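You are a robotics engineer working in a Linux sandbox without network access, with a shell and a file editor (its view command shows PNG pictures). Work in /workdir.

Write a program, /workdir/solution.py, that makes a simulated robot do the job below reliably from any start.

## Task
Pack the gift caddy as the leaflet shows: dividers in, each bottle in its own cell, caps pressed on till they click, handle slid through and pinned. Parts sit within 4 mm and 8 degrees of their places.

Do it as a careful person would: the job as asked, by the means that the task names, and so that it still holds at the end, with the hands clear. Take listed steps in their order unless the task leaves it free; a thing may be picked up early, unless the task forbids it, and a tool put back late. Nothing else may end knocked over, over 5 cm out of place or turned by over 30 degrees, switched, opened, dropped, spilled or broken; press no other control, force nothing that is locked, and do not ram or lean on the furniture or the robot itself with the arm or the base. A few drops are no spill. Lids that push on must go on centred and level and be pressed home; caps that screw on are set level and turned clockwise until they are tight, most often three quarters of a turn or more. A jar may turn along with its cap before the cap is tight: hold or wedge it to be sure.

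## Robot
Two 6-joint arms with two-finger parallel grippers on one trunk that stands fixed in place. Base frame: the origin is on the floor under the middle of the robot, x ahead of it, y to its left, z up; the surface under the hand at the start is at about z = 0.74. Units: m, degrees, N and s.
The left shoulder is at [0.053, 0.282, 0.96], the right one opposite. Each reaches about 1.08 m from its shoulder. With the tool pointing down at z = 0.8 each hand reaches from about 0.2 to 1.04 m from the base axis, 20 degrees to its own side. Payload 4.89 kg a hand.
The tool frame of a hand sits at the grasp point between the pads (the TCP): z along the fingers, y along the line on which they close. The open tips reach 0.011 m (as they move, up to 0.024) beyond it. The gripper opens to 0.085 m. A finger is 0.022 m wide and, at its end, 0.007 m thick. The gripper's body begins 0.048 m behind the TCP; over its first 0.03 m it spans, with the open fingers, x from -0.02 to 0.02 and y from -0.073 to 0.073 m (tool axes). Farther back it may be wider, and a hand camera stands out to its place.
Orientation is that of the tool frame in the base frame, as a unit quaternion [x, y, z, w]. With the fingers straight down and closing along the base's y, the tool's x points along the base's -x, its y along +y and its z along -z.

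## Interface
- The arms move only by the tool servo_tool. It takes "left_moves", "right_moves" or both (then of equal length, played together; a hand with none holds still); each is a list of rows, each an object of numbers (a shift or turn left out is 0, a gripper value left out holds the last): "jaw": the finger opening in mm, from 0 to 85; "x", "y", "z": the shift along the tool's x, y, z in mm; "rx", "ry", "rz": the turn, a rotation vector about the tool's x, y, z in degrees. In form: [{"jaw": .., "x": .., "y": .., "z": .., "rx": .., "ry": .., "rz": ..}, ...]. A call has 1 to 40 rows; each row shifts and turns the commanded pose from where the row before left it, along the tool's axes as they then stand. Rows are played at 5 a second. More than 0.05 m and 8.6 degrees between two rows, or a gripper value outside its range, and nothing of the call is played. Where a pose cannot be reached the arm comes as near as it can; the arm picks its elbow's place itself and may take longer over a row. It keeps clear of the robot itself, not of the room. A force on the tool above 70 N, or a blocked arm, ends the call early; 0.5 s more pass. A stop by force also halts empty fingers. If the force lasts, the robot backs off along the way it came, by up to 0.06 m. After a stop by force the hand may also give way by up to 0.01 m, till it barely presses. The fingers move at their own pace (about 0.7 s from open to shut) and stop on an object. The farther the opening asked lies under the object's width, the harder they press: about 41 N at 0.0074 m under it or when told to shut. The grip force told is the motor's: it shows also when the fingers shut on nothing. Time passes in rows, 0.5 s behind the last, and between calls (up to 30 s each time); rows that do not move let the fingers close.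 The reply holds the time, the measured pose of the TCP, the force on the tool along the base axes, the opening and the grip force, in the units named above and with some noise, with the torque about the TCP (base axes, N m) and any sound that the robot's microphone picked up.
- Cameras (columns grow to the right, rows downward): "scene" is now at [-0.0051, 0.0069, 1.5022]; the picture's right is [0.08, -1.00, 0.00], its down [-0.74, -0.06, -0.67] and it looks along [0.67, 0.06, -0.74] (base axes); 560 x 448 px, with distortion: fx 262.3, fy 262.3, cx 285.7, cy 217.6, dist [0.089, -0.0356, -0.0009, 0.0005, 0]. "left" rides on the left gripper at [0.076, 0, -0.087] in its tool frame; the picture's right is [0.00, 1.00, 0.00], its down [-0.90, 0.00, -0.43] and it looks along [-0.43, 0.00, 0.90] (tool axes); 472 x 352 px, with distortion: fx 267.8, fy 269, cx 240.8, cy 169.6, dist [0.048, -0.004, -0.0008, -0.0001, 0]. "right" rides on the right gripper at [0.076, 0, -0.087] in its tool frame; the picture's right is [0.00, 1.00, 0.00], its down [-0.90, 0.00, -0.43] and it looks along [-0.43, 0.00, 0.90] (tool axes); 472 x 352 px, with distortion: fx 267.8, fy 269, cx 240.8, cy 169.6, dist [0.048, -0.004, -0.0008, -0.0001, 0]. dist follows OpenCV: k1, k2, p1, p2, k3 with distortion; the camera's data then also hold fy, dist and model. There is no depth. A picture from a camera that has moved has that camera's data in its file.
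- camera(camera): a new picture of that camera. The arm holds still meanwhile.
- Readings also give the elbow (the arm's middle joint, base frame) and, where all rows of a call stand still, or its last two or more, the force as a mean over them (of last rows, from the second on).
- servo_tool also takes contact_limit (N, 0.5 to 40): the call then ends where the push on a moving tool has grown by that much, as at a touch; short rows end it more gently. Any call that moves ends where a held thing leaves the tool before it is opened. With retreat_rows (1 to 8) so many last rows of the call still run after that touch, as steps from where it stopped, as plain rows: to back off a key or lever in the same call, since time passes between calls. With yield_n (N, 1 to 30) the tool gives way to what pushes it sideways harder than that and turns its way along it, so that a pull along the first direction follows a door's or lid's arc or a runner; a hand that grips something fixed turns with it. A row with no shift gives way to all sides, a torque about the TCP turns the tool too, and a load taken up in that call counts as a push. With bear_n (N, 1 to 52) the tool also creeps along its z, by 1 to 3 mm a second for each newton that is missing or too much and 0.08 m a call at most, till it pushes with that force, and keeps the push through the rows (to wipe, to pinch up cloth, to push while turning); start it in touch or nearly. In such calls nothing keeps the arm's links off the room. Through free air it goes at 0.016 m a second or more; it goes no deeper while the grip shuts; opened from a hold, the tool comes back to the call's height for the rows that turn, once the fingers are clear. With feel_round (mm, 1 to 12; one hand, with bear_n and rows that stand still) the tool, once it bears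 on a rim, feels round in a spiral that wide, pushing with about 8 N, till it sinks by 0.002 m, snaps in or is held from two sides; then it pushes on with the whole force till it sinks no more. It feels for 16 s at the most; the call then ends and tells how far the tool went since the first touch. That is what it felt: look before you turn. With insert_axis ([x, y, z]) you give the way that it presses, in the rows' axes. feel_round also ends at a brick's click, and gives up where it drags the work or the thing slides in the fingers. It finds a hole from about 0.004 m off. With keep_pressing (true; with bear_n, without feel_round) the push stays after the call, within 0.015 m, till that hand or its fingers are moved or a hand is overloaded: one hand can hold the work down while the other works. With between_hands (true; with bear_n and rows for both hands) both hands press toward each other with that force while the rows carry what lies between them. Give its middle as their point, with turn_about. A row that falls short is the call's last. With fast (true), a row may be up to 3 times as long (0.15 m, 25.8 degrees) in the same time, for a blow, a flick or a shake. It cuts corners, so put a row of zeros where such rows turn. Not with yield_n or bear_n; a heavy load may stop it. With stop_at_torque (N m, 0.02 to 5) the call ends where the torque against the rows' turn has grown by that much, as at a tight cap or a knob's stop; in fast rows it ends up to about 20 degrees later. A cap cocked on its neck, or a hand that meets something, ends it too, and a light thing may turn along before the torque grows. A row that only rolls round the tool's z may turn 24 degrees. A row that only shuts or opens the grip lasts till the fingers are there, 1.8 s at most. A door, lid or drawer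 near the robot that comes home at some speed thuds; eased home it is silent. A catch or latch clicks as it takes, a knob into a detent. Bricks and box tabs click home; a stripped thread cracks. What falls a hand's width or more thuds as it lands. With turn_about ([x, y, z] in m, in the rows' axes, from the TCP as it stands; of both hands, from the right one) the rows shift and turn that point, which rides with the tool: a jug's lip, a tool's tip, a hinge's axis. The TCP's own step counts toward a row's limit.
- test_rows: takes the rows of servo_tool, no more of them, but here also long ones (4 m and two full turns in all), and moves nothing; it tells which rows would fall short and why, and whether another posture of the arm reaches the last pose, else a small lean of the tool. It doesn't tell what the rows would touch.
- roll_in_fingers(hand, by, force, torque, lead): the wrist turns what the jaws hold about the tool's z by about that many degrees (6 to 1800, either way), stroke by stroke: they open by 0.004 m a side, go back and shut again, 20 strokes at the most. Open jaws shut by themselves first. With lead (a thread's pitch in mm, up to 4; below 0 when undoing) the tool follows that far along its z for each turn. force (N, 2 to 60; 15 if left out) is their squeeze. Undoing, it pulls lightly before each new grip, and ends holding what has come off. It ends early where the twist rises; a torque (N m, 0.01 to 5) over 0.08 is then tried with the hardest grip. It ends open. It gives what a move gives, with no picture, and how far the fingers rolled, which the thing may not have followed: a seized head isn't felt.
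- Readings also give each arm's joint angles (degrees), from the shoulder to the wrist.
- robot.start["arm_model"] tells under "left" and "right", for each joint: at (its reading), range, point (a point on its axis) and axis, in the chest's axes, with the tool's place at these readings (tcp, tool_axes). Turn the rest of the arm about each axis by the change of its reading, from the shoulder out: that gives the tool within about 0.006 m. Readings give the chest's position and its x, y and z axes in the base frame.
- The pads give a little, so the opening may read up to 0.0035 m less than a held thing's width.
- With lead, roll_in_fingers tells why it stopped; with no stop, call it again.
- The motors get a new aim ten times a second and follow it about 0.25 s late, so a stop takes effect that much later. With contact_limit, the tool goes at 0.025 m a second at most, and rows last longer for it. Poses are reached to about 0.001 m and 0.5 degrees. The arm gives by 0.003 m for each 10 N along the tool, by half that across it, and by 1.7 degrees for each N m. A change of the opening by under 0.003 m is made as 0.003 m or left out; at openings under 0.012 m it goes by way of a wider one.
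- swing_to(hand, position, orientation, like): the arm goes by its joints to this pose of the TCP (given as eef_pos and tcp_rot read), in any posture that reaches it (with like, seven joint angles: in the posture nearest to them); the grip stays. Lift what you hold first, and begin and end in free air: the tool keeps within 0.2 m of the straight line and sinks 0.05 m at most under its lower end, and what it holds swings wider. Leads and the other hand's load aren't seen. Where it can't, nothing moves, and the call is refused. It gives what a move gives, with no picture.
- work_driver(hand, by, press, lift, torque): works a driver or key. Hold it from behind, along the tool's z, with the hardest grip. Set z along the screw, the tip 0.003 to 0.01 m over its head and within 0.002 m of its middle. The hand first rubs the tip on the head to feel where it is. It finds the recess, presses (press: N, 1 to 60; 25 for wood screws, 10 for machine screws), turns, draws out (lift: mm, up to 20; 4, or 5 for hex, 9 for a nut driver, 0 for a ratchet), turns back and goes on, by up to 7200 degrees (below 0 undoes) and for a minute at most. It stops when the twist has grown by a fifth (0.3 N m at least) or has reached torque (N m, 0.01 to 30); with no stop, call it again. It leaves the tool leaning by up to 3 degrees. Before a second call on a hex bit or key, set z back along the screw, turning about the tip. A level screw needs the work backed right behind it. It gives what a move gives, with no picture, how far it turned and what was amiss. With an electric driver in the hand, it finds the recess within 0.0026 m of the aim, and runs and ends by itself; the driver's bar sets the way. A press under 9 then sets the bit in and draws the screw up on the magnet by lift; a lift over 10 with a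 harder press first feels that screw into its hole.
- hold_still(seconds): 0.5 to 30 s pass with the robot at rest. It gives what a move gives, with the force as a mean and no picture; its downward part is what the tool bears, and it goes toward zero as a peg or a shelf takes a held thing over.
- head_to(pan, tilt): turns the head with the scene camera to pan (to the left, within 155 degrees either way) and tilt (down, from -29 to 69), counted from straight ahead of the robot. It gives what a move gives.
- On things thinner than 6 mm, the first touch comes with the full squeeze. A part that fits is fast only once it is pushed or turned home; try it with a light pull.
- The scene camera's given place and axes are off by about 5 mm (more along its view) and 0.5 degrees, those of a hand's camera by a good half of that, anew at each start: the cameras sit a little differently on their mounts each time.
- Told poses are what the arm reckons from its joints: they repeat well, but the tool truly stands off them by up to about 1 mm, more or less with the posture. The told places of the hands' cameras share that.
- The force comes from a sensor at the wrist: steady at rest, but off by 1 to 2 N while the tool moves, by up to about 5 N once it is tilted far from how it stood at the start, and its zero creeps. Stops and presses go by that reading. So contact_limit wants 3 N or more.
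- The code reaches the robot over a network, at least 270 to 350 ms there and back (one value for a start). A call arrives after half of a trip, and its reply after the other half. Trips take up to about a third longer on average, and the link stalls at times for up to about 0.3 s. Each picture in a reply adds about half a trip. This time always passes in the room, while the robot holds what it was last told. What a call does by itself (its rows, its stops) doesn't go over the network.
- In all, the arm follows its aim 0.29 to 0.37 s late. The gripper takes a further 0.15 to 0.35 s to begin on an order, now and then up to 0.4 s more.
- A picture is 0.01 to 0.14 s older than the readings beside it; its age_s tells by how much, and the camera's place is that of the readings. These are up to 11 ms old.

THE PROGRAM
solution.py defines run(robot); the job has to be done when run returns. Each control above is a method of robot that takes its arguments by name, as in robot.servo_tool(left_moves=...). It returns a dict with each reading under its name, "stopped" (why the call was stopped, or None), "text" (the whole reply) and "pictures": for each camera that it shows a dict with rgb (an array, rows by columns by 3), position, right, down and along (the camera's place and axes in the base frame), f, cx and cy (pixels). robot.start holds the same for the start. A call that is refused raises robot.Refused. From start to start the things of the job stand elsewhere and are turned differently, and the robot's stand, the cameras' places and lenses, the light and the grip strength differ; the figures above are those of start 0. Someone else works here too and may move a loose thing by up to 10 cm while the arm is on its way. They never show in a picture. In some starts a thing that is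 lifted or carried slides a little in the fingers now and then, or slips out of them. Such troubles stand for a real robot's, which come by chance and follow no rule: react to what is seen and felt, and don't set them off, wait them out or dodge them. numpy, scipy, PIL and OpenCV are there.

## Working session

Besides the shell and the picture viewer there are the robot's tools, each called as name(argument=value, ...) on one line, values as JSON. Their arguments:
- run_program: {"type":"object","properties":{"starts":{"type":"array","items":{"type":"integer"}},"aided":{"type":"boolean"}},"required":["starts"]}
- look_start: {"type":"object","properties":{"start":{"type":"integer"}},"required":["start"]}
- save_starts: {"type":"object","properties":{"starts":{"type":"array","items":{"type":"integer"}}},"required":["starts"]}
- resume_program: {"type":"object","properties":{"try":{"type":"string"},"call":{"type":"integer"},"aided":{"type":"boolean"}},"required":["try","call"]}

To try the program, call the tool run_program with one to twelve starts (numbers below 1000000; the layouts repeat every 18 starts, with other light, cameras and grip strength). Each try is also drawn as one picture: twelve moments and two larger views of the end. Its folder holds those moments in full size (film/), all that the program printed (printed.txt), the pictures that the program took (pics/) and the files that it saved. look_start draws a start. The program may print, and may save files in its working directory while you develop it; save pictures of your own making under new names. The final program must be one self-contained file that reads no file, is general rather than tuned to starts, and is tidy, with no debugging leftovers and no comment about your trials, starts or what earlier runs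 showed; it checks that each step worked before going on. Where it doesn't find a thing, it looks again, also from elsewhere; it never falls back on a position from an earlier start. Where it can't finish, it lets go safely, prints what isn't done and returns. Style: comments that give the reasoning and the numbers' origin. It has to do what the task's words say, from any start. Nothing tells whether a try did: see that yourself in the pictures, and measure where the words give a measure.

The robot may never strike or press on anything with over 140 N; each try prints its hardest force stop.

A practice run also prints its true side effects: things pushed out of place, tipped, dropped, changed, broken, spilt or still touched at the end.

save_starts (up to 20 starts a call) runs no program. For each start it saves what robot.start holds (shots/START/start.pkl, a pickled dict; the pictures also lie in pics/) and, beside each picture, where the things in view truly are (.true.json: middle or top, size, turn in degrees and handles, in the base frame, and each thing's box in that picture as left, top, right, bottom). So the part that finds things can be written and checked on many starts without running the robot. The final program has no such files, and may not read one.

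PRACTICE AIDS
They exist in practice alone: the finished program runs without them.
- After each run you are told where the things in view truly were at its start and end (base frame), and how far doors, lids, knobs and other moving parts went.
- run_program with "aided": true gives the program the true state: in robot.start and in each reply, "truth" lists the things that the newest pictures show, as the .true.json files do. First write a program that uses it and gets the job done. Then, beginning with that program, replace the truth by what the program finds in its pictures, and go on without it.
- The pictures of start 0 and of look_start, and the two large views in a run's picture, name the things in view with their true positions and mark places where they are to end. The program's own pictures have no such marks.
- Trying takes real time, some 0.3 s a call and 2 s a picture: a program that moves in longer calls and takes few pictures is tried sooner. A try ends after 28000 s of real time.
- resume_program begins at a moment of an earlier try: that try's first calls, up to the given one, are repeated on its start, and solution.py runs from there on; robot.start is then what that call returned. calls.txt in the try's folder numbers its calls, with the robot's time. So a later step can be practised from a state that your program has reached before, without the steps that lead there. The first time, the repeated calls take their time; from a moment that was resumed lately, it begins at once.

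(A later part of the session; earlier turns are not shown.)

run_program(starts=[18,19,21,41,25,28,29,30,31,33,34,35])

```text
start 18: the program ran to its end; ended at 1071 s after 442 calls; force stops 0; side effects: none; picture: runs/015_start18/film.png
truly, at the start (base frame, m): gift caddy middle [0.805, 0.104, 0.825], turned 179.0 degrees; long divider middle [0.625, 0.433, 0.771], turned -91.0 degrees; short divider middle [0.59, 0.433, 0.771], turned -91.0 degrees; short divider middle [0.555, 0.434, 0.771], turned -91.0 degrees; purple soy miniature middle [0.541, -0.069, 0.802], turned 170.0 degrees; red chilli oil miniature middle [0.619, -0.166, 0.802], turned -137.0 degrees; yellow sesame oil miniature middle [0.731, 0.012, 0.802], turned 165.0 degrees; blue vinegar miniature middle [0.628, -0.237, 0.802], turned -30.0 degrees; green pepper oil miniature middle [0.804, 0.227, 0.802], turned -35.0 degrees; white rice wine miniature middle [0.821, -0.098, 0.802], turned -56.0 degrees; caddy handle middle [0.76, 0.488, 0.748], turned 148.0 degrees; handle pin middle [0.776, 0.348, 0.749], turned -5.0 degrees; gift cap middle [0.729, -0.101, 0.75], turned 22.0 degrees; gift cap middle [0.622, 0.162, 0.75], turned -115.0 degrees; gift cap middle [0.6, 0.071, 0.75], turned -154.0 degrees; gift cap middle [0.651, -0.002, 0.75], turned -7.0 degrees
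truly, at the end (base frame, m): gift caddy middle [0.535, 0.195, 0.825], turned -89.0 degrees; purple soy miniature middle [0.51, 0.241, 0.81], turned -115.0 degrees; red chilli oil miniature middle [0.512, 0.196, 0.81], turned -1.0 degrees; yellow sesame oil miniature middle [0.513, 0.15, 0.81], turned -89.0 degrees; blue vinegar miniature middle [0.556, 0.241, 0.81], turned -108.0 degrees; green pepper oil miniature middle [0.558, 0.194, 0.81], turned -124.0 degrees; white rice wine miniature middle [0.559, 0.15, 0.81], turned 19.0 degrees; caddy handle middle [0.535, 0.197, 0.891], turned -89.0 degrees; handle pin middle [0.536, 0.111, 0.903], turned -179.0 degrees; gift cap middle [0.513, 0.15, 0.865], turned 143.0 degrees; gift cap middle [0.558, 0.194, 0.865], turned 110.0 degrees; gift cap middle [0.556, 0.241, 0.865], turned -154.0 degrees; gift cap middle [0.512, 0.196, 0.865], turned 129.0 degrees; gift cap middle [0.559, 0.15, 0.865], turned -169.0 degrees; gift cap middle [0.51, 0.241, 0.865], turned 33.0 degrees; divider holder middle [0.59, 0.433, 0.75], turned -91.0 degrees
Setback: the blue bottle slipped out of the fingers.
Setback: the fingers missed the cap.
The caddy is packed.

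start 19: the program ran to its end; ended at 1071 s after 465 calls; force stops 0; side effects: none; picture: runs/015_start19/film.png
truly, at the start (base frame, m): gift caddy middle [0.879, -0.045, 0.825], turned 167.0 degrees; long divider middle [0.7, 0.488, 0.771], turned -85.0 degrees; short divider middle [0.665, 0.485, 0.771], turned -85.0 degrees; short divider middle [0.63, 0.482, 0.771], turned -85.0 degrees; purple soy miniature middle [0.907, 0.133, 0.802], turned -71.0 degrees; red chilli oil miniature middle [0.896, -0.259, 0.802], turned 67.0 degrees; yellow sesame oil miniature middle [0.617, -0.119, 0.802], turned -125.0 degrees; blue vinegar miniature middle [0.659, 0.12, 0.802], turned -28.0 degrees; green pepper oil miniature middle [1.032, -0.142, 0.802], turned -118.0 degrees; white rice wine miniature middle [0.871, 0.207, 0.802], turned 48.0 degrees; caddy handle middle [0.915, 0.562, 0.748], turned 115.0 degrees; handle pin middle [0.55, 0.497, 0.749], turned 154.0 degrees; gift cap middle [0.699, 0.229, 0.75], turned -154.0 degrees; gift cap middle [0.734, -0.154, 0.75], turned 95.0 degrees; gift cap middle [0.718, 0.014, 0.75], turned -97.0 degrees; gift cap middle [0.76, -0.293, 0.75], turned 32.0 degrees
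truly, at the end (base frame, m): gift caddy middle [0.577, 0.18, 0.825], turned -91.0 degrees; purple soy miniature middle [0.555, 0.227, 0.81], turned 93.0 degrees; red chilli oil miniature middle [0.554, 0.181, 0.81], turned 111.0 degrees; yellow sesame oil miniature middle [0.552, 0.135, 0.81], turned 160.0 degrees; blue vinegar miniature middle [0.602, 0.225, 0.81], turned -104.0 degrees; green pepper oil miniature middle [0.6, 0.18, 0.81], turned -74.0 degrees; white rice wine miniature middle [0.599, 0.134, 0.81], turned 122.0 degrees; caddy handle middle [0.577, 0.203, 0.891], turned -91.0 degrees; handle pin middle [0.565, 0.076, 0.749], turned 138.0 degrees; gift cap middle [0.555, 0.227, 0.865], turned 145.0 degrees; gift cap middle [0.6, 0.18, 0.865], turned 34.0 degrees; gift cap middle [0.554, 0.181, 0.865], turned 48.0 degrees; gift cap middle [0.599, 0.134, 0.865], turned 104.0 degrees; gift cap middle [0.602, 0.225, 0.865], turned -84.0 degrees; gift cap middle [0.552, 0.135, 0.865], turned 47.0 degrees; divider holder middle [0.665, 0.485, 0.75], turned -85.0 degrees
Setback: the fingers missed the cap.
Setback: the handle is stuck.
The caddy is packed.

start 21: the program ran to its end; ended at 453 s after 238 calls; force stops 0; side effects: none; picture: runs/015_start21/film.png
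truly, at the start (base frame, m): gift caddy middle [0.747, 0.221, 0.825], turned -101.0 degrees; long divider middle [0.644, 0.481, 0.771], turned -78.0 degrees; short divider middle [0.61, 0.473, 0.771], turned -78.0 degrees; short divider middle [0.575, 0.466, 0.771], turned -78.0 degrees; purple soy miniature middle [0.617, 0.18, 0.802], turned 108.0 degrees; red chilli oil miniature middle [0.716, -0.115, 0.802], turned -83.0 degrees; yellow sesame oil miniature middle [0.914, -0.117, 0.802], turned -38.0 degrees; blue vinegar miniature middle [0.644, 0.05, 0.802], turned -172.0 degrees; green pepper oil miniature middle [0.598, -0.129, 0.802], turned 124.0 degrees; white rice wine miniature middle [0.542, 0.065, 0.802], turned -82.0 degrees; caddy handle middle [0.748, 0.516, 0.748], turned -103.0 degrees; handle pin middle [0.621, 0.29, 0.749], turned -94.0 degrees; gift cap middle [0.672, -0.187, 0.75], turned 140.0 degrees; gift cap middle [0.721, -0.199, 0.75], turned 61.0 degrees; gift cap middle [0.667, -0.242, 0.75], turned -19.0 degrees; gift cap middle [0.78, -0.02, 0.75], turned -129.0 degrees
truly, at the end (base frame, m): gift caddy middle [0.596, -0.098, 0.825], turned -32.0 degrees; long divider middle [0.76, 0.198, 0.742], turned 0.0 degrees; short divider middle [0.61, 0.473, 0.771], turned -78.0 degrees; short divider middle [0.575, 0.466, 0.771], turned -78.0 degrees; purple soy miniature middle [0.617, 0.18, 0.802], turned 108.0 degrees; red chilli oil miniature middle [0.746, -0.119, 0.802], turned -83.0 degrees; yellow sesame oil miniature middle [0.914, -0.117, 0.802], turned -38.0 degrees; blue vinegar miniature middle [0.644, 0.05, 0.802], turned -172.0 degrees; green pepper oil miniature middle [0.58, -0.24, 0.802], turned 123.0 degrees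; white rice wine miniature middle [0.542, 0.065, 0.802], turned -82.0 degrees; caddy handle middle [0.748, 0.516, 0.748], turned -103.0 degrees; handle pin middle [0.621, 0.29, 0.749], turned -94.0 degrees; gift cap middle [0.672, -0.187, 0.75], turned 140.0 degrees; gift cap middle [0.721, -0.199, 0.75], turned 61.0 degrees; gift cap middle [0.667, -0.242, 0.75], turned -19.0 degrees; gift cap middle [0.78, -0.02, 0.75], turned -129.0 degrees
Setback: the caddy is not where it was.
Setback: the fingers missed the long divider.
Setback: the fingers missed the long divider.
Setback: the fingers missed the long divider.
Setback: the fingers missed the long divider.
Setback: the fingers missed the long divider.
Giving up, as a step failed 6 times.
Not packed: long divider, short divider, short divider, blue bottle, green bottle, white bottle, purple bottle, red bottle, yellow bottle, cap, cap, cap, cap, cap, cap, handle, pin.

start 41: the program ran to its end; ended at 1311 s after 607 calls; force stops 0; side effects: none; picture: runs/015_start41/film.png
truly, at the start (base frame, m): gift caddy middle [0.55, 0.187, 0.825], turned -160.0 degrees; long divider middle [0.568, 0.438, 0.771], turned -106.0 degrees; short divider middle [0.534, 0.448, 0.771], turned -106.0 degrees; short divider middle [0.501, 0.457, 0.771], turned -106.0 degrees; purple soy miniature middle [0.741, -0.128, 0.802], turned -129.0 degrees; red chilli oil miniature middle [0.508, -0.097, 0.802], turned -71.0 degrees; yellow sesame oil miniature middle [0.816, 0.197, 0.802], turned 105.0 degrees; blue vinegar miniature middle [0.563, -0.287, 0.802], turned -156.0 degrees; green pepper oil miniature middle [0.751, 0.027, 0.802], turned -149.0 degrees; white rice wine miniature middle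 [0.734, 0.208, 0.802], turned 180.0 degrees; caddy handle middle [0.726, 0.418, 0.748], turned -60.0 degrees; handle pin middle [0.446, 0.499, 0.749], turned -22.0 degrees; gift cap middle [0.478, 0.302, 0.75], turned 100.0 degrees; gift cap middle [0.589, 0.065, 0.75], turned 147.0 degrees; gift cap middle [0.499, -0.024, 0.75], turned -59.0 degrees; gift cap middle [0.75, -0.206, 0.75], turned -89.0 degrees
truly, at the end (base frame, m): gift caddy middle [0.552, 0.186, 0.825], turned -161.0 degrees; purple soy miniature middle [0.588, 0.223, 0.81], turned 56.0 degrees; red chilli oil miniature middle [0.543, 0.209, 0.81], turned -98.0 degrees; yellow sesame oil miniature middle [0.501, 0.192, 0.81], turned -42.0 degrees; blue vinegar miniature middle [0.604, 0.178, 0.81], turned -121.0 degrees; green pepper oil miniature middle [0.56, 0.165, 0.81], turned -130.0 degrees; white rice wine miniature middle [0.517, 0.149, 0.81], turned -176.0 degrees; caddy handle middle [0.553, 0.187, 0.891], turned -161.0 degrees; handle pin middle [0.473, 0.159, 0.903], turned -82.0 degrees; gift cap middle [0.543, 0.209, 0.865], turned 149.0 degrees; gift cap middle [0.604, 0.178, 0.865], turned 109.0 degrees; gift cap middle [0.56, 0.165, 0.865], turned 110.0 degrees; gift cap middle [0.501, 0.192, 0.865], turned -41.0 degrees; gift cap middle [0.517, 0.149, 0.865], turned -87.0 degrees; gift cap middle [0.588, 0.223, 0.865], turned -35.0 degrees; divider holder middle [0.535, 0.447, 0.75], turned -106.0 degrees
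Setback: the purple bottle is not to be seen.
Setback: the purple bottle is not to be seen.
Setback: the purple bottle is not to be seen.
Setback: the handle is stuck.
The caddy is packed.

start 25: the program ran to its end; ended at 1018 s after 434 calls; force stops 0; side effects: none; picture: runs/015_start25/film.png
truly, at the start (base frame, m): gift caddy middle [0.881, -0.169, 0.825], turned -11.0 degrees; long divider middle [0.657, 0.335, 0.771], turned -109.0 degrees; short divider middle [0.624, 0.346, 0.771], turned -109.0 degrees; short divider middle [0.591, 0.358, 0.771], turned -109.0 degrees; purple soy miniature middle [0.896, 0.053, 0.802], turned 22.0 degrees; red chilli oil miniature middle [0.825, -0.329, 0.802], turned 110.0 degrees; yellow sesame oil miniature middle [0.605, 0.105, 0.802], turned 171.0 degrees; blue vinegar miniature middle [0.555, -0.16, 0.802], turned 119.0 degrees; green pepper oil miniature middle [0.89, -0.059, 0.802], turned -150.0 degrees; white rice wine miniature middle [0.732, -0.226, 0.802], turned -63.0 degrees; caddy handle middle [0.788, 0.438, 0.748], turned -108.0 degrees; handle pin middle [0.903, 0.452, 0.749], turned 1.0 degrees; gift cap middle [0.603, 0.004, 0.75], turned 158.0 degrees; gift cap middle [0.763, 0.02, 0.75], turned 88.0 degrees; gift cap middle [0.621, 0.176, 0.75], turned -178.0 degrees; gift cap middle [0.716, 0.036, 0.75], turned 129.0 degrees
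truly, at the end (base frame, m): gift caddy middle [0.699, -0.063, 0.825], turned -16.0 degrees; short divider middle [0.721, -0.069, 0.773], turned -106.0 degrees; short divider middle [0.677, -0.056, 0.773], turned -106.0 degrees; purple soy miniature middle [0.649, -0.072, 0.81], turned 156.0 degrees; red chilli oil miniature middle [0.693, -0.087, 0.81], turned 47.0 degrees; yellow sesame oil miniature middle [0.737, -0.098, 0.81], turned 170.0 degrees; white rice wine miniature middle [0.748, -0.053, 0.81], turned 86.0 degrees; caddy handle middle [0.697, -0.063, 0.891], turned -16.0 degrees; handle pin middle [0.779, -0.086, 0.903], turned 137.0 degrees; gift cap middle [0.649, -0.072, 0.865], turned -53.0 degrees; gift cap middle [0.737, -0.098, 0.865], turned -151.0 degrees; gift cap middle [0.748, -0.053, 0.865], turned -171.0 degrees; gift cap middle [0.693, -0.087, 0.865], turned 9.0 degrees; gift cap middle [0.706, -0.042, 0.865], turned 122.0 degrees; divider holder middle [0.624, 0.346, 0.75], turned -109.0 degrees
Setback: the fingers missed the pin.
Setback: the pin slipped out of the fingers.
The caddy is packed.

start 28: the program ran to its end; ended at 1053 s after 437 calls; force stops 0; side effects: none; picture: runs/015_start28/film.png
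truly, at the start (base frame, m): gift caddy middle [0.763, 0.052, 0.825], turned -100.0 degrees; long divider middle [0.699, 0.347, 0.771], turned -83.0 degrees; short divider middle [0.664, 0.343, 0.771], turned -83.0 degrees; short divider middle [0.629, 0.338, 0.771], turned -83.0 degrees; purple soy miniature middle [0.957, 0.071, 0.802], turned -34.0 degrees; red chilli oil miniature middle [0.721, -0.083, 0.802], turned 2.0 degrees; yellow sesame oil miniature middle [0.657, -0.194, 0.802], turned 174.0 degrees; blue vinegar miniature middle [0.57, -0.345, 0.802], turned -109.0 degrees; green pepper oil miniature middle [0.779, -0.199, 0.802], turned -176.0 degrees; white rice wine miniature middle [0.616, -0.027, 0.802], turned -157.0 degrees; caddy handle middle [0.897, 0.239, 0.748], turned -153.0 degrees; handle pin middle [0.554, 0.364, 0.749], turned -32.0 degrees; gift cap middle [0.795, -0.115, 0.75], turned 31.0 degrees; gift cap middle [0.937, -0.171, 0.75], turned 7.0 degrees; gift cap middle [0.574, -0.134, 0.75], turned 5.0 degrees; gift cap middle [0.598, 0.091, 0.75], turned 60.0 degrees
truly, at the end (base frame, m): gift caddy middle [0.703, 0.06, 0.825], turned -91.0 degrees; short divider middle [0.702, 0.037, 0.773], turned -1.0 degrees; short divider middle [0.703, 0.084, 0.773], turned -1.0 degrees; purple soy miniature middle [0.681, 0.107, 0.81], turned 10.0 degrees; red chilli oil miniature middle [0.68, 0.06, 0.81], turned 4.0 degrees; yellow sesame oil miniature middle [0.679, 0.015, 0.81], turned 98.0 degrees; blue vinegar miniature middle [0.725, 0.107, 0.81], turned -1.0 degrees; green pepper oil miniature middle [0.726, 0.059, 0.81], turned 93.0 degrees; white rice wine miniature middle [0.725, 0.014, 0.81], turned -82.0 degrees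; caddy handle middle [0.702, 0.062, 0.891], turned -91.0 degrees; handle pin middle [0.701, -0.023, 0.903], turned 164.0 degrees; gift cap middle [0.679, 0.015, 0.865], turned -31.0 degrees; gift cap middle [0.68, 0.06, 0.865], turned 35.0 degrees; gift cap middle [0.725, 0.107, 0.865], turned 108.0 degrees; gift cap middle [0.725, 0.014, 0.865], turned 158.0 degrees; gift cap middle [0.681, 0.107, 0.865], turned 143.0 degrees
Setback: the red bottle slipped out of the fingers.
The caddy is packed.

start 29: the program ran to its end; ended at 936 s after 382 calls; force stops 0; side effects: none; picture: runs/015_start29/film.png
truly, at the start (base frame, m): gift caddy middle [0.83, 0.193, 0.825], turned -91.0 degrees; long divider middle [0.668, 0.309, 0.771], turned -124.0 degrees; short divider middle [0.639, 0.328, 0.771], turned -124.0 degrees; short divider middle [0.61, 0.348, 0.771], turned -124.0 degrees; purple soy miniature middle [0.641, -0.064, 0.802], turned 164.0 degrees; red chilli oil miniature middle [0.722, -0.219, 0.802], turned 135.0 degrees; yellow sesame oil miniature middle [0.71, 0.169, 0.802], turned 22.0 degrees; blue vinegar miniature middle [0.911, -0.174, 0.802], turned -172.0 degrees; green pepper oil miniature middle [0.638, 0.113, 0.802], turned 170.0 degrees; white rice wine miniature middle [0.712, -0.142, 0.802], turned 174.0 degrees; caddy handle middle [0.852, 0.471, 0.748], turned 84.0 degrees; handle pin middle [0.697, 0.012, 0.749], turned -58.0 degrees; gift cap middle [0.534, -0.074, 0.75], turned 3.0 degrees; gift cap middle [0.505, 0.087, 0.75], turned -68.0 degrees; gift cap middle [0.828, -0.211, 0.75], turned -51.0 degrees; gift cap middle [0.636, -0.208, 0.75], turned 52.0 degrees
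truly, at the end (base frame, m): gift caddy middle [0.552, -0.211, 0.825], turned -90.0 degrees; short divider middle [0.552, -0.188, 0.773], turned 0.0 degrees; short divider middle [0.551, -0.234, 0.773], turned 0.0 degrees; purple soy miniature middle [0.527, -0.166, 0.81], turned 59.0 degrees; red chilli oil miniature middle [0.528, -0.211, 0.81], turned 90.0 degrees; yellow sesame oil miniature middle [0.528, -0.256, 0.81], turned -54.0 degrees; blue vinegar miniature middle [0.576, -0.166, 0.81], turned 112.0 degrees; green pepper oil miniature middle [0.575, -0.212, 0.81], turned 80.0 degrees; white rice wine miniature middle [0.574, -0.258, 0.81], turned -111.0 degrees; caddy handle middle [0.552, -0.209, 0.891], turned -90.0 degrees; handle pin middle [0.552, -0.294, 0.903], turned 11.0 degrees; gift cap middle [0.574, -0.258, 0.865], turned 2.0 degrees; gift cap middle [0.528, -0.211, 0.865], turned 90.0 degrees; gift cap middle [0.528, -0.256, 0.865], turned 172.0 degrees; gift cap middle [0.575, -0.212, 0.865], turned 66.0 degrees; gift cap middle [0.527, -0.166, 0.865], turned -64.0 degrees
The caddy is packed.

start 30: the program ran to its end; ended at 961 s after 400 calls; force stops 0; side effects: none; picture: runs/015_start30/film.png
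truly, at the start (base frame, m): gift caddy middle [0.658, 0.219, 0.825], turned 140.0 degrees; long divider middle [0.566, 0.438, 0.771], turned -90.0 degrees; short divider middle [0.531, 0.438, 0.771], turned -90.0 degrees; short divider middle [0.496, 0.438, 0.771], turned -90.0 degrees; purple soy miniature middle [0.636, -0.104, 0.802], turned -139.0 degrees; red chilli oil miniature middle [0.667, 0.073, 0.802], turned -42.0 degrees; yellow sesame oil miniature middle [0.561, -0.012, 0.802], turned -55.0 degrees; blue vinegar miniature middle [0.734, -0.008, 0.802], turned 84.0 degrees; green pepper oil miniature middle [0.745, -0.112, 0.802], turned 83.0 degrees; white rice wine miniature middle [0.556, -0.195, 0.802], turned 94.0 degrees; caddy handle middle [0.691, 0.481, 0.748], turned 128.0 degrees; handle pin middle [0.444, 0.071, 0.749], turned -146.0 degrees; gift cap middle [0.658, -0.21, 0.75], turned 120.0 degrees; gift cap middle [0.84, 0.15, 0.75], turned -26.0 degrees; gift cap middle [0.541, -0.145, 0.75], turned -6.0 degrees; gift cap middle [0.504, 0.186, 0.75], turned -59.0 degrees
truly, at the end (base frame, m): gift caddy middle [0.596, 0.15, 0.825], turned -120.0 degrees; long divider middle [0.596, 0.15, 0.773], turned -120.0 degrees; short divider middle [0.608, 0.17, 0.773], turned 150.0 degrees; short divider middle [0.585, 0.13, 0.773], turned 150.0 degrees; purple soy miniature middle [0.599, 0.201, 0.81], turned -93.0 degrees; red chilli oil miniature middle [0.577, 0.162, 0.81], turned -27.0 degrees; yellow sesame oil miniature middle [0.553, 0.122, 0.81], turned 21.0 degrees; blue vinegar miniature middle [0.64, 0.178, 0.81], turned -24.0 degrees; green pepper oil miniature middle [0.617, 0.14, 0.81], turned 129.0 degrees; white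 rice wine miniature middle [0.593, 0.1, 0.81], turned 140.0 degrees; caddy handle middle [0.597, 0.151, 0.891], turned -120.0 degrees; handle pin middle [0.555, 0.077, 0.903], turned 148.0 degrees; gift cap middle [0.577, 0.162, 0.865], turned 136.0 degrees; gift cap middle [0.64, 0.178, 0.865], turned -146.0 degrees; gift cap middle [0.617, 0.14, 0.865], turned 10.0 degrees; gift cap middle [0.599, 0.201, 0.865], turned 15.0 degrees
Setback: the handle slipped out of the fingers.
The caddy is packed.

start 31: the program ran to its end; ended at 930 s after 383 calls; force stops 0; side effects: none; picture: runs/015_start31/film.png
truly, at the start (base frame, m): gift caddy middle [0.798, 0.22, 0.825], turned -49.0 degrees; long divider middle [0.624, 0.467, 0.771], turned -91.0 degrees; short divider middle [0.589, 0.468, 0.771], turned -91.0 degrees; short divider middle [0.554, 0.468, 0.771], turned -91.0 degrees; purple soy miniature middle [0.584, -0.181, 0.802], turned 168.0 degrees; red chilli oil miniature middle [0.879, 0.066, 0.802], turned 33.0 degrees; yellow sesame oil miniature middle [0.802, 0.045, 0.802], turned 80.0 degrees; blue vinegar miniature middle [0.719, -0.237, 0.802], turned 115.0 degrees; green pepper oil miniature middle [0.635, 0.001, 0.802], turned -63.0 degrees; white rice wine miniature middle [0.642, 0.082, 0.802], turned -77.0 degrees; caddy handle middle [0.768, 0.393, 0.748], turned 158.0 degrees; handle pin middle [0.591, 0.248, 0.749], turned 121.0 degrees; gift cap middle [0.731, 0.045, 0.75], turned -91.0 degrees; gift cap middle [0.893, -0.227, 0.75], turned -24.0 degrees; gift cap middle [0.62, -0.092, 0.75], turned 152.0 degrees; gift cap middle [0.793, -0.074, 0.75], turned 169.0 degrees
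truly, at the end (base frame, m): gift caddy middle [0.627, 0.135, 0.825], turned -134.0 degrees; purple soy miniature middle [0.644, 0.185, 0.81], turned -162.0 degrees; red chilli oil miniature middle [0.611, 0.152, 0.81], turned -56.0 degrees; yellow sesame oil miniature middle [0.579, 0.119, 0.81], turned 141.0 degrees; blue vinegar miniature middle [0.674, 0.151, 0.81], turned -4.0 degrees; green pepper oil miniature middle [0.644, 0.12, 0.81], turned -16.0 degrees; white rice wine miniature middle [0.611, 0.086, 0.81], turned -46.0 degrees; caddy handle middle [0.628, 0.136, 0.891], turned -135.0 degrees; handle pin middle [0.568, 0.076, 0.903], turned 136.0 degrees; gift cap middle [0.611, 0.152, 0.865], turned 76.0 degrees; gift cap middle [0.579, 0.119, 0.865], turned 52.0 degrees; gift cap middle [0.674, 0.151, 0.865], turned 17.0 degrees; gift cap middle [0.644, 0.185, 0.865], turned -146.0 degrees; gift cap middle [0.611, 0.086, 0.865], turned 19.0 degrees; gift cap middle [0.644, 0.12, 0.865], turned -153.0 degrees; divider holder middle [0.589, 0.468, 0.75], turned -91.0 degrees
The caddy is packed.

start 33: the program ran to its end; ended at 990 s after 428 calls; force stops 0; side effects: none; picture: runs/015_start33/film.png
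truly, at the start (base frame, m): gift caddy middle [0.659, 0.079, 0.825], turned -95.0 degrees; long divider middle [0.554, 0.325, 0.771], turned -106.0 degrees; short divider middle [0.52, 0.334, 0.771], turned -106.0 degrees; short divider middle [0.487, 0.344, 0.771], turned -106.0 degrees; purple soy miniature middle [0.554, 0.07, 0.802], turned 23.0 degrees; red chilli oil miniature middle [0.622, -0.152, 0.802], turned -169.0 degrees; yellow sesame oil miniature middle [0.508, -0.318, 0.802], turned 153.0 degrees; blue vinegar miniature middle [0.588, -0.085, 0.802], turned 16.0 degrees; green pepper oil miniature middle [0.797, 0.092, 0.802], turned 52.0 degrees; white rice wine miniature middle [0.845, -0.317, 0.802], turned -4.0 degrees; caddy handle middle [0.721, 0.229, 0.748], turned -1.0 degrees; handle pin middle [0.655, 0.325, 0.749], turned -93.0 degrees; gift cap middle [0.468, 0.127, 0.75], turned 128.0 degrees; gift cap middle [0.749, -0.183, 0.75], turned 37.0 degrees; gift cap middle [0.634, -0.323, 0.75], turned 169.0 degrees; gift cap middle [0.467, -0.233, 0.75], turned 70.0 degrees
truly, at the end (base frame, m): gift caddy middle [0.643, 0.091, 0.825], turned -90.0 degrees; long divider middle [0.643, 0.091, 0.773], turned -90.0 degrees; short divider middle [0.643, 0.068, 0.773], turned 0.0 degrees; short divider middle [0.643, 0.114, 0.773], turned 0.0 degrees; purple soy miniature middle [0.62, 0.138, 0.81], turned 103.0 degrees; red chilli oil miniature middle [0.621, 0.093, 0.81], turned -124.0 degrees; yellow sesame oil miniature middle [0.621, 0.046, 0.81], turned -105.0 degrees; blue vinegar miniature middle [0.667, 0.137, 0.81], turned 120.0 degrees; green pepper oil miniature middle [0.667, 0.091, 0.81], turned -34.0 degrees; white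 rice wine miniature middle [0.666, 0.046, 0.81], turned 67.0 degrees; caddy handle middle [0.643, 0.092, 0.891], turned -90.0 degrees; handle pin middle [0.643, 0.007, 0.903], turned 179.0 degrees; gift cap middle [0.667, 0.137, 0.865], turned -127.0 degrees; gift cap middle [0.667, 0.091, 0.865], turned -26.0 degrees; gift cap middle [0.62, 0.138, 0.865], turned 82.0 degrees; gift cap middle [0.621, 0.046, 0.865], turned -170.0 degrees
Setback: the green bottle slipped out of the fingers.
The caddy is packed.

start 34: the program ran to its end; ended at 1089 s after 473 calls; force stops 0; side effects: none; picture: runs/015_start34/film.png
truly, at the start (base frame, m): gift caddy middle [0.812, 0.118, 0.825], turned -136.0 degrees; long divider middle [0.734, 0.406, 0.771], turned -93.0 degrees; short divider middle [0.699, 0.407, 0.771], turned -93.0 degrees; short divider middle [0.664, 0.409, 0.771], turned -93.0 degrees; purple soy miniature middle [0.718, -0.128, 0.802], turned -148.0 degrees; red chilli oil miniature middle [0.795, -0.303, 0.802], turned -50.0 degrees; yellow sesame oil miniature middle [0.83, -0.071, 0.802], turned 153.0 degrees; blue vinegar miniature middle [0.689, -0.267, 0.802], turned -165.0 degrees; green pepper oil miniature middle [0.852, -0.159, 0.802], turned -54.0 degrees; white rice wine miniature middle [0.641, -0.137, 0.802], turned -17.0 degrees; caddy handle middle [0.881, 0.461, 0.748], turned 133.0 degrees; handle pin middle [0.722, 0.257, 0.749], turned 59.0 degrees; gift cap middle [0.963, -0.108, 0.75], turned 71.0 degrees; gift cap middle [0.874, -0.351, 0.75], turned -47.0 degrees; gift cap middle [0.738, -0.025, 0.75], turned 174.0 degrees; gift cap middle [0.62, -0.214, 0.75], turned -40.0 degrees
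truly, at the end (base frame, m): gift caddy middle [0.652, 0.105, 0.825], turned -91.0 degrees; short divider middle [0.653, 0.128, 0.773], turned -1.0 degrees; purple soy miniature middle [0.629, 0.151, 0.81], turned -73.0 degrees; red chilli oil miniature middle [0.63, 0.105, 0.81], turned -96.0 degrees; yellow sesame oil miniature middle [0.628, 0.06, 0.81], turned 77.0 degrees; blue vinegar miniature middle [0.676, 0.15, 0.81], turned 119.0 degrees; green pepper oil miniature middle [0.675, 0.104, 0.81], turned -146.0 degrees; white rice wine miniature middle [0.674, 0.058, 0.81], turned 57.0 degrees; caddy handle middle [0.652, 0.107, 0.891], turned -91.0 degrees; handle pin middle [0.651, 0.022, 0.903], turned 179.0 degrees; gift cap middle [0.676, 0.15, 0.865], turned 123.0 degrees; gift cap middle [0.629, 0.151, 0.865], turned 163.0 degrees; gift cap middle [0.675, 0.104, 0.865], turned 128.0 degrees; gift cap middle [0.628, 0.06, 0.865], turned -100.0 degrees; gift cap middle [0.674, 0.058, 0.865], turned 163.0 degrees; gift cap middle [0.63, 0.105, 0.865], turned -10.0 degrees
Setback: the fingers missed the cap.
Setback: the handle is stuck.
The caddy is packed.

start 35: the program ran to its end; ended at 1130 s after 534 calls; force stops 0; side effects: none; picture: runs/015_start35/film.png
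truly, at the start (base frame, m): gift caddy middle [0.607, 0.22, 0.825], turned -60.0 degrees; long divider middle [0.685, 0.46, 0.771], turned -90.0 degrees; short divider middle [0.65, 0.46, 0.771], turned -90.0 degrees; short divider middle [0.615, 0.46, 0.771], turned -90.0 degrees; purple soy miniature middle [0.819, 0.116, 0.802], turned -80.0 degrees; red chilli oil miniature middle [0.83, -0.194, 0.802], turned 129.0 degrees; yellow sesame oil miniature middle [0.735, 0.034, 0.802], turned -121.0 degrees; blue vinegar miniature middle [0.818, -0.305, 0.802], turned -153.0 degrees; green pepper oil miniature middle [0.669, 0.005, 0.802], turned -178.0 degrees; white rice wine miniature middle [0.846, -0.075, 0.802], turned 133.0 degrees; caddy handle middle [0.919, 0.285, 0.748], turned -127.0 degrees; handle pin middle [0.565, 0.443, 0.749], turned 161.0 degrees; gift cap middle [0.836, 0.062, 0.75], turned -10.0 degrees; gift cap middle [0.596, -0.027, 0.75], turned -151.0 degrees; gift cap middle [0.623, -0.239, 0.75], turned -28.0 degrees; gift cap middle [0.649, 0.067, 0.75], turned -33.0 degrees
truly, at the end (base frame, m): gift caddy middle [0.578, 0.181, 0.825], turned -90.0 degrees; short divider middle [0.578, 0.205, 0.773], turned -180.0 degrees; short divider middle [0.578, 0.158, 0.773], turned 0.0 degrees; purple soy miniature middle [0.555, 0.228, 0.81], turned -4.0 degrees; red chilli oil miniature middle [0.554, 0.183, 0.81], turned -96.0 degrees; yellow sesame oil miniature middle [0.555, 0.136, 0.81], turned -16.0 degrees; blue vinegar miniature middle [0.601, 0.228, 0.81], turned -48.0 degrees; green pepper oil miniature middle [0.603, 0.18, 0.81], turned 92.0 degrees; white rice wine miniature middle [0.602, 0.136, 0.81], turned -152.0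 degrees; caddy handle middle [0.578, 0.183, 0.891], turned -90.0 degrees; handle pin middle [0.565, 0.443, 0.749], turned 161.0 degrees; gift cap middle [0.554, 0.183, 0.865], turned -100.0 degrees; gift cap middle [0.555, 0.228, 0.865], turned 120.0 degrees; gift cap middle [0.555, 0.136, 0.865], turned 108.0 degrees; gift cap middle [0.603, 0.18, 0.865], turned 55.0 degrees; divider holder middle [0.651, 0.46, 0.75], turned -90.0 degrees
Setback: the pin is not to be seen.
Setback: no hand can take the pin where it is.
Setback: no hand can take the pin where it is.
Setback: no hand can take the pin where it is.
Setback: no hand can take the pin where it is.
Setback: no hand can take the pin where it is.
Giving up, as a step failed 6 times.
Not packed: pin.
```

```bash
cd /workdir && ls && wc -l src/*.py
```

```text
cases
dev
pics
runs
shots
solution.py
src
src_011
start0
summary.py
   97 src/10_geometry.py
  106 src/20_arm.py
  173 src/25_shapes.py
  261 src/30_camera.py
   98 src/40_survey.py
   97 src/50_hands.py
  184 src/55_parts.py
  215 src/60_scene.py
  159 src/70_workshop.py
  147 src/75_planner.py
  392 src/80_job.py
 1929 total
```

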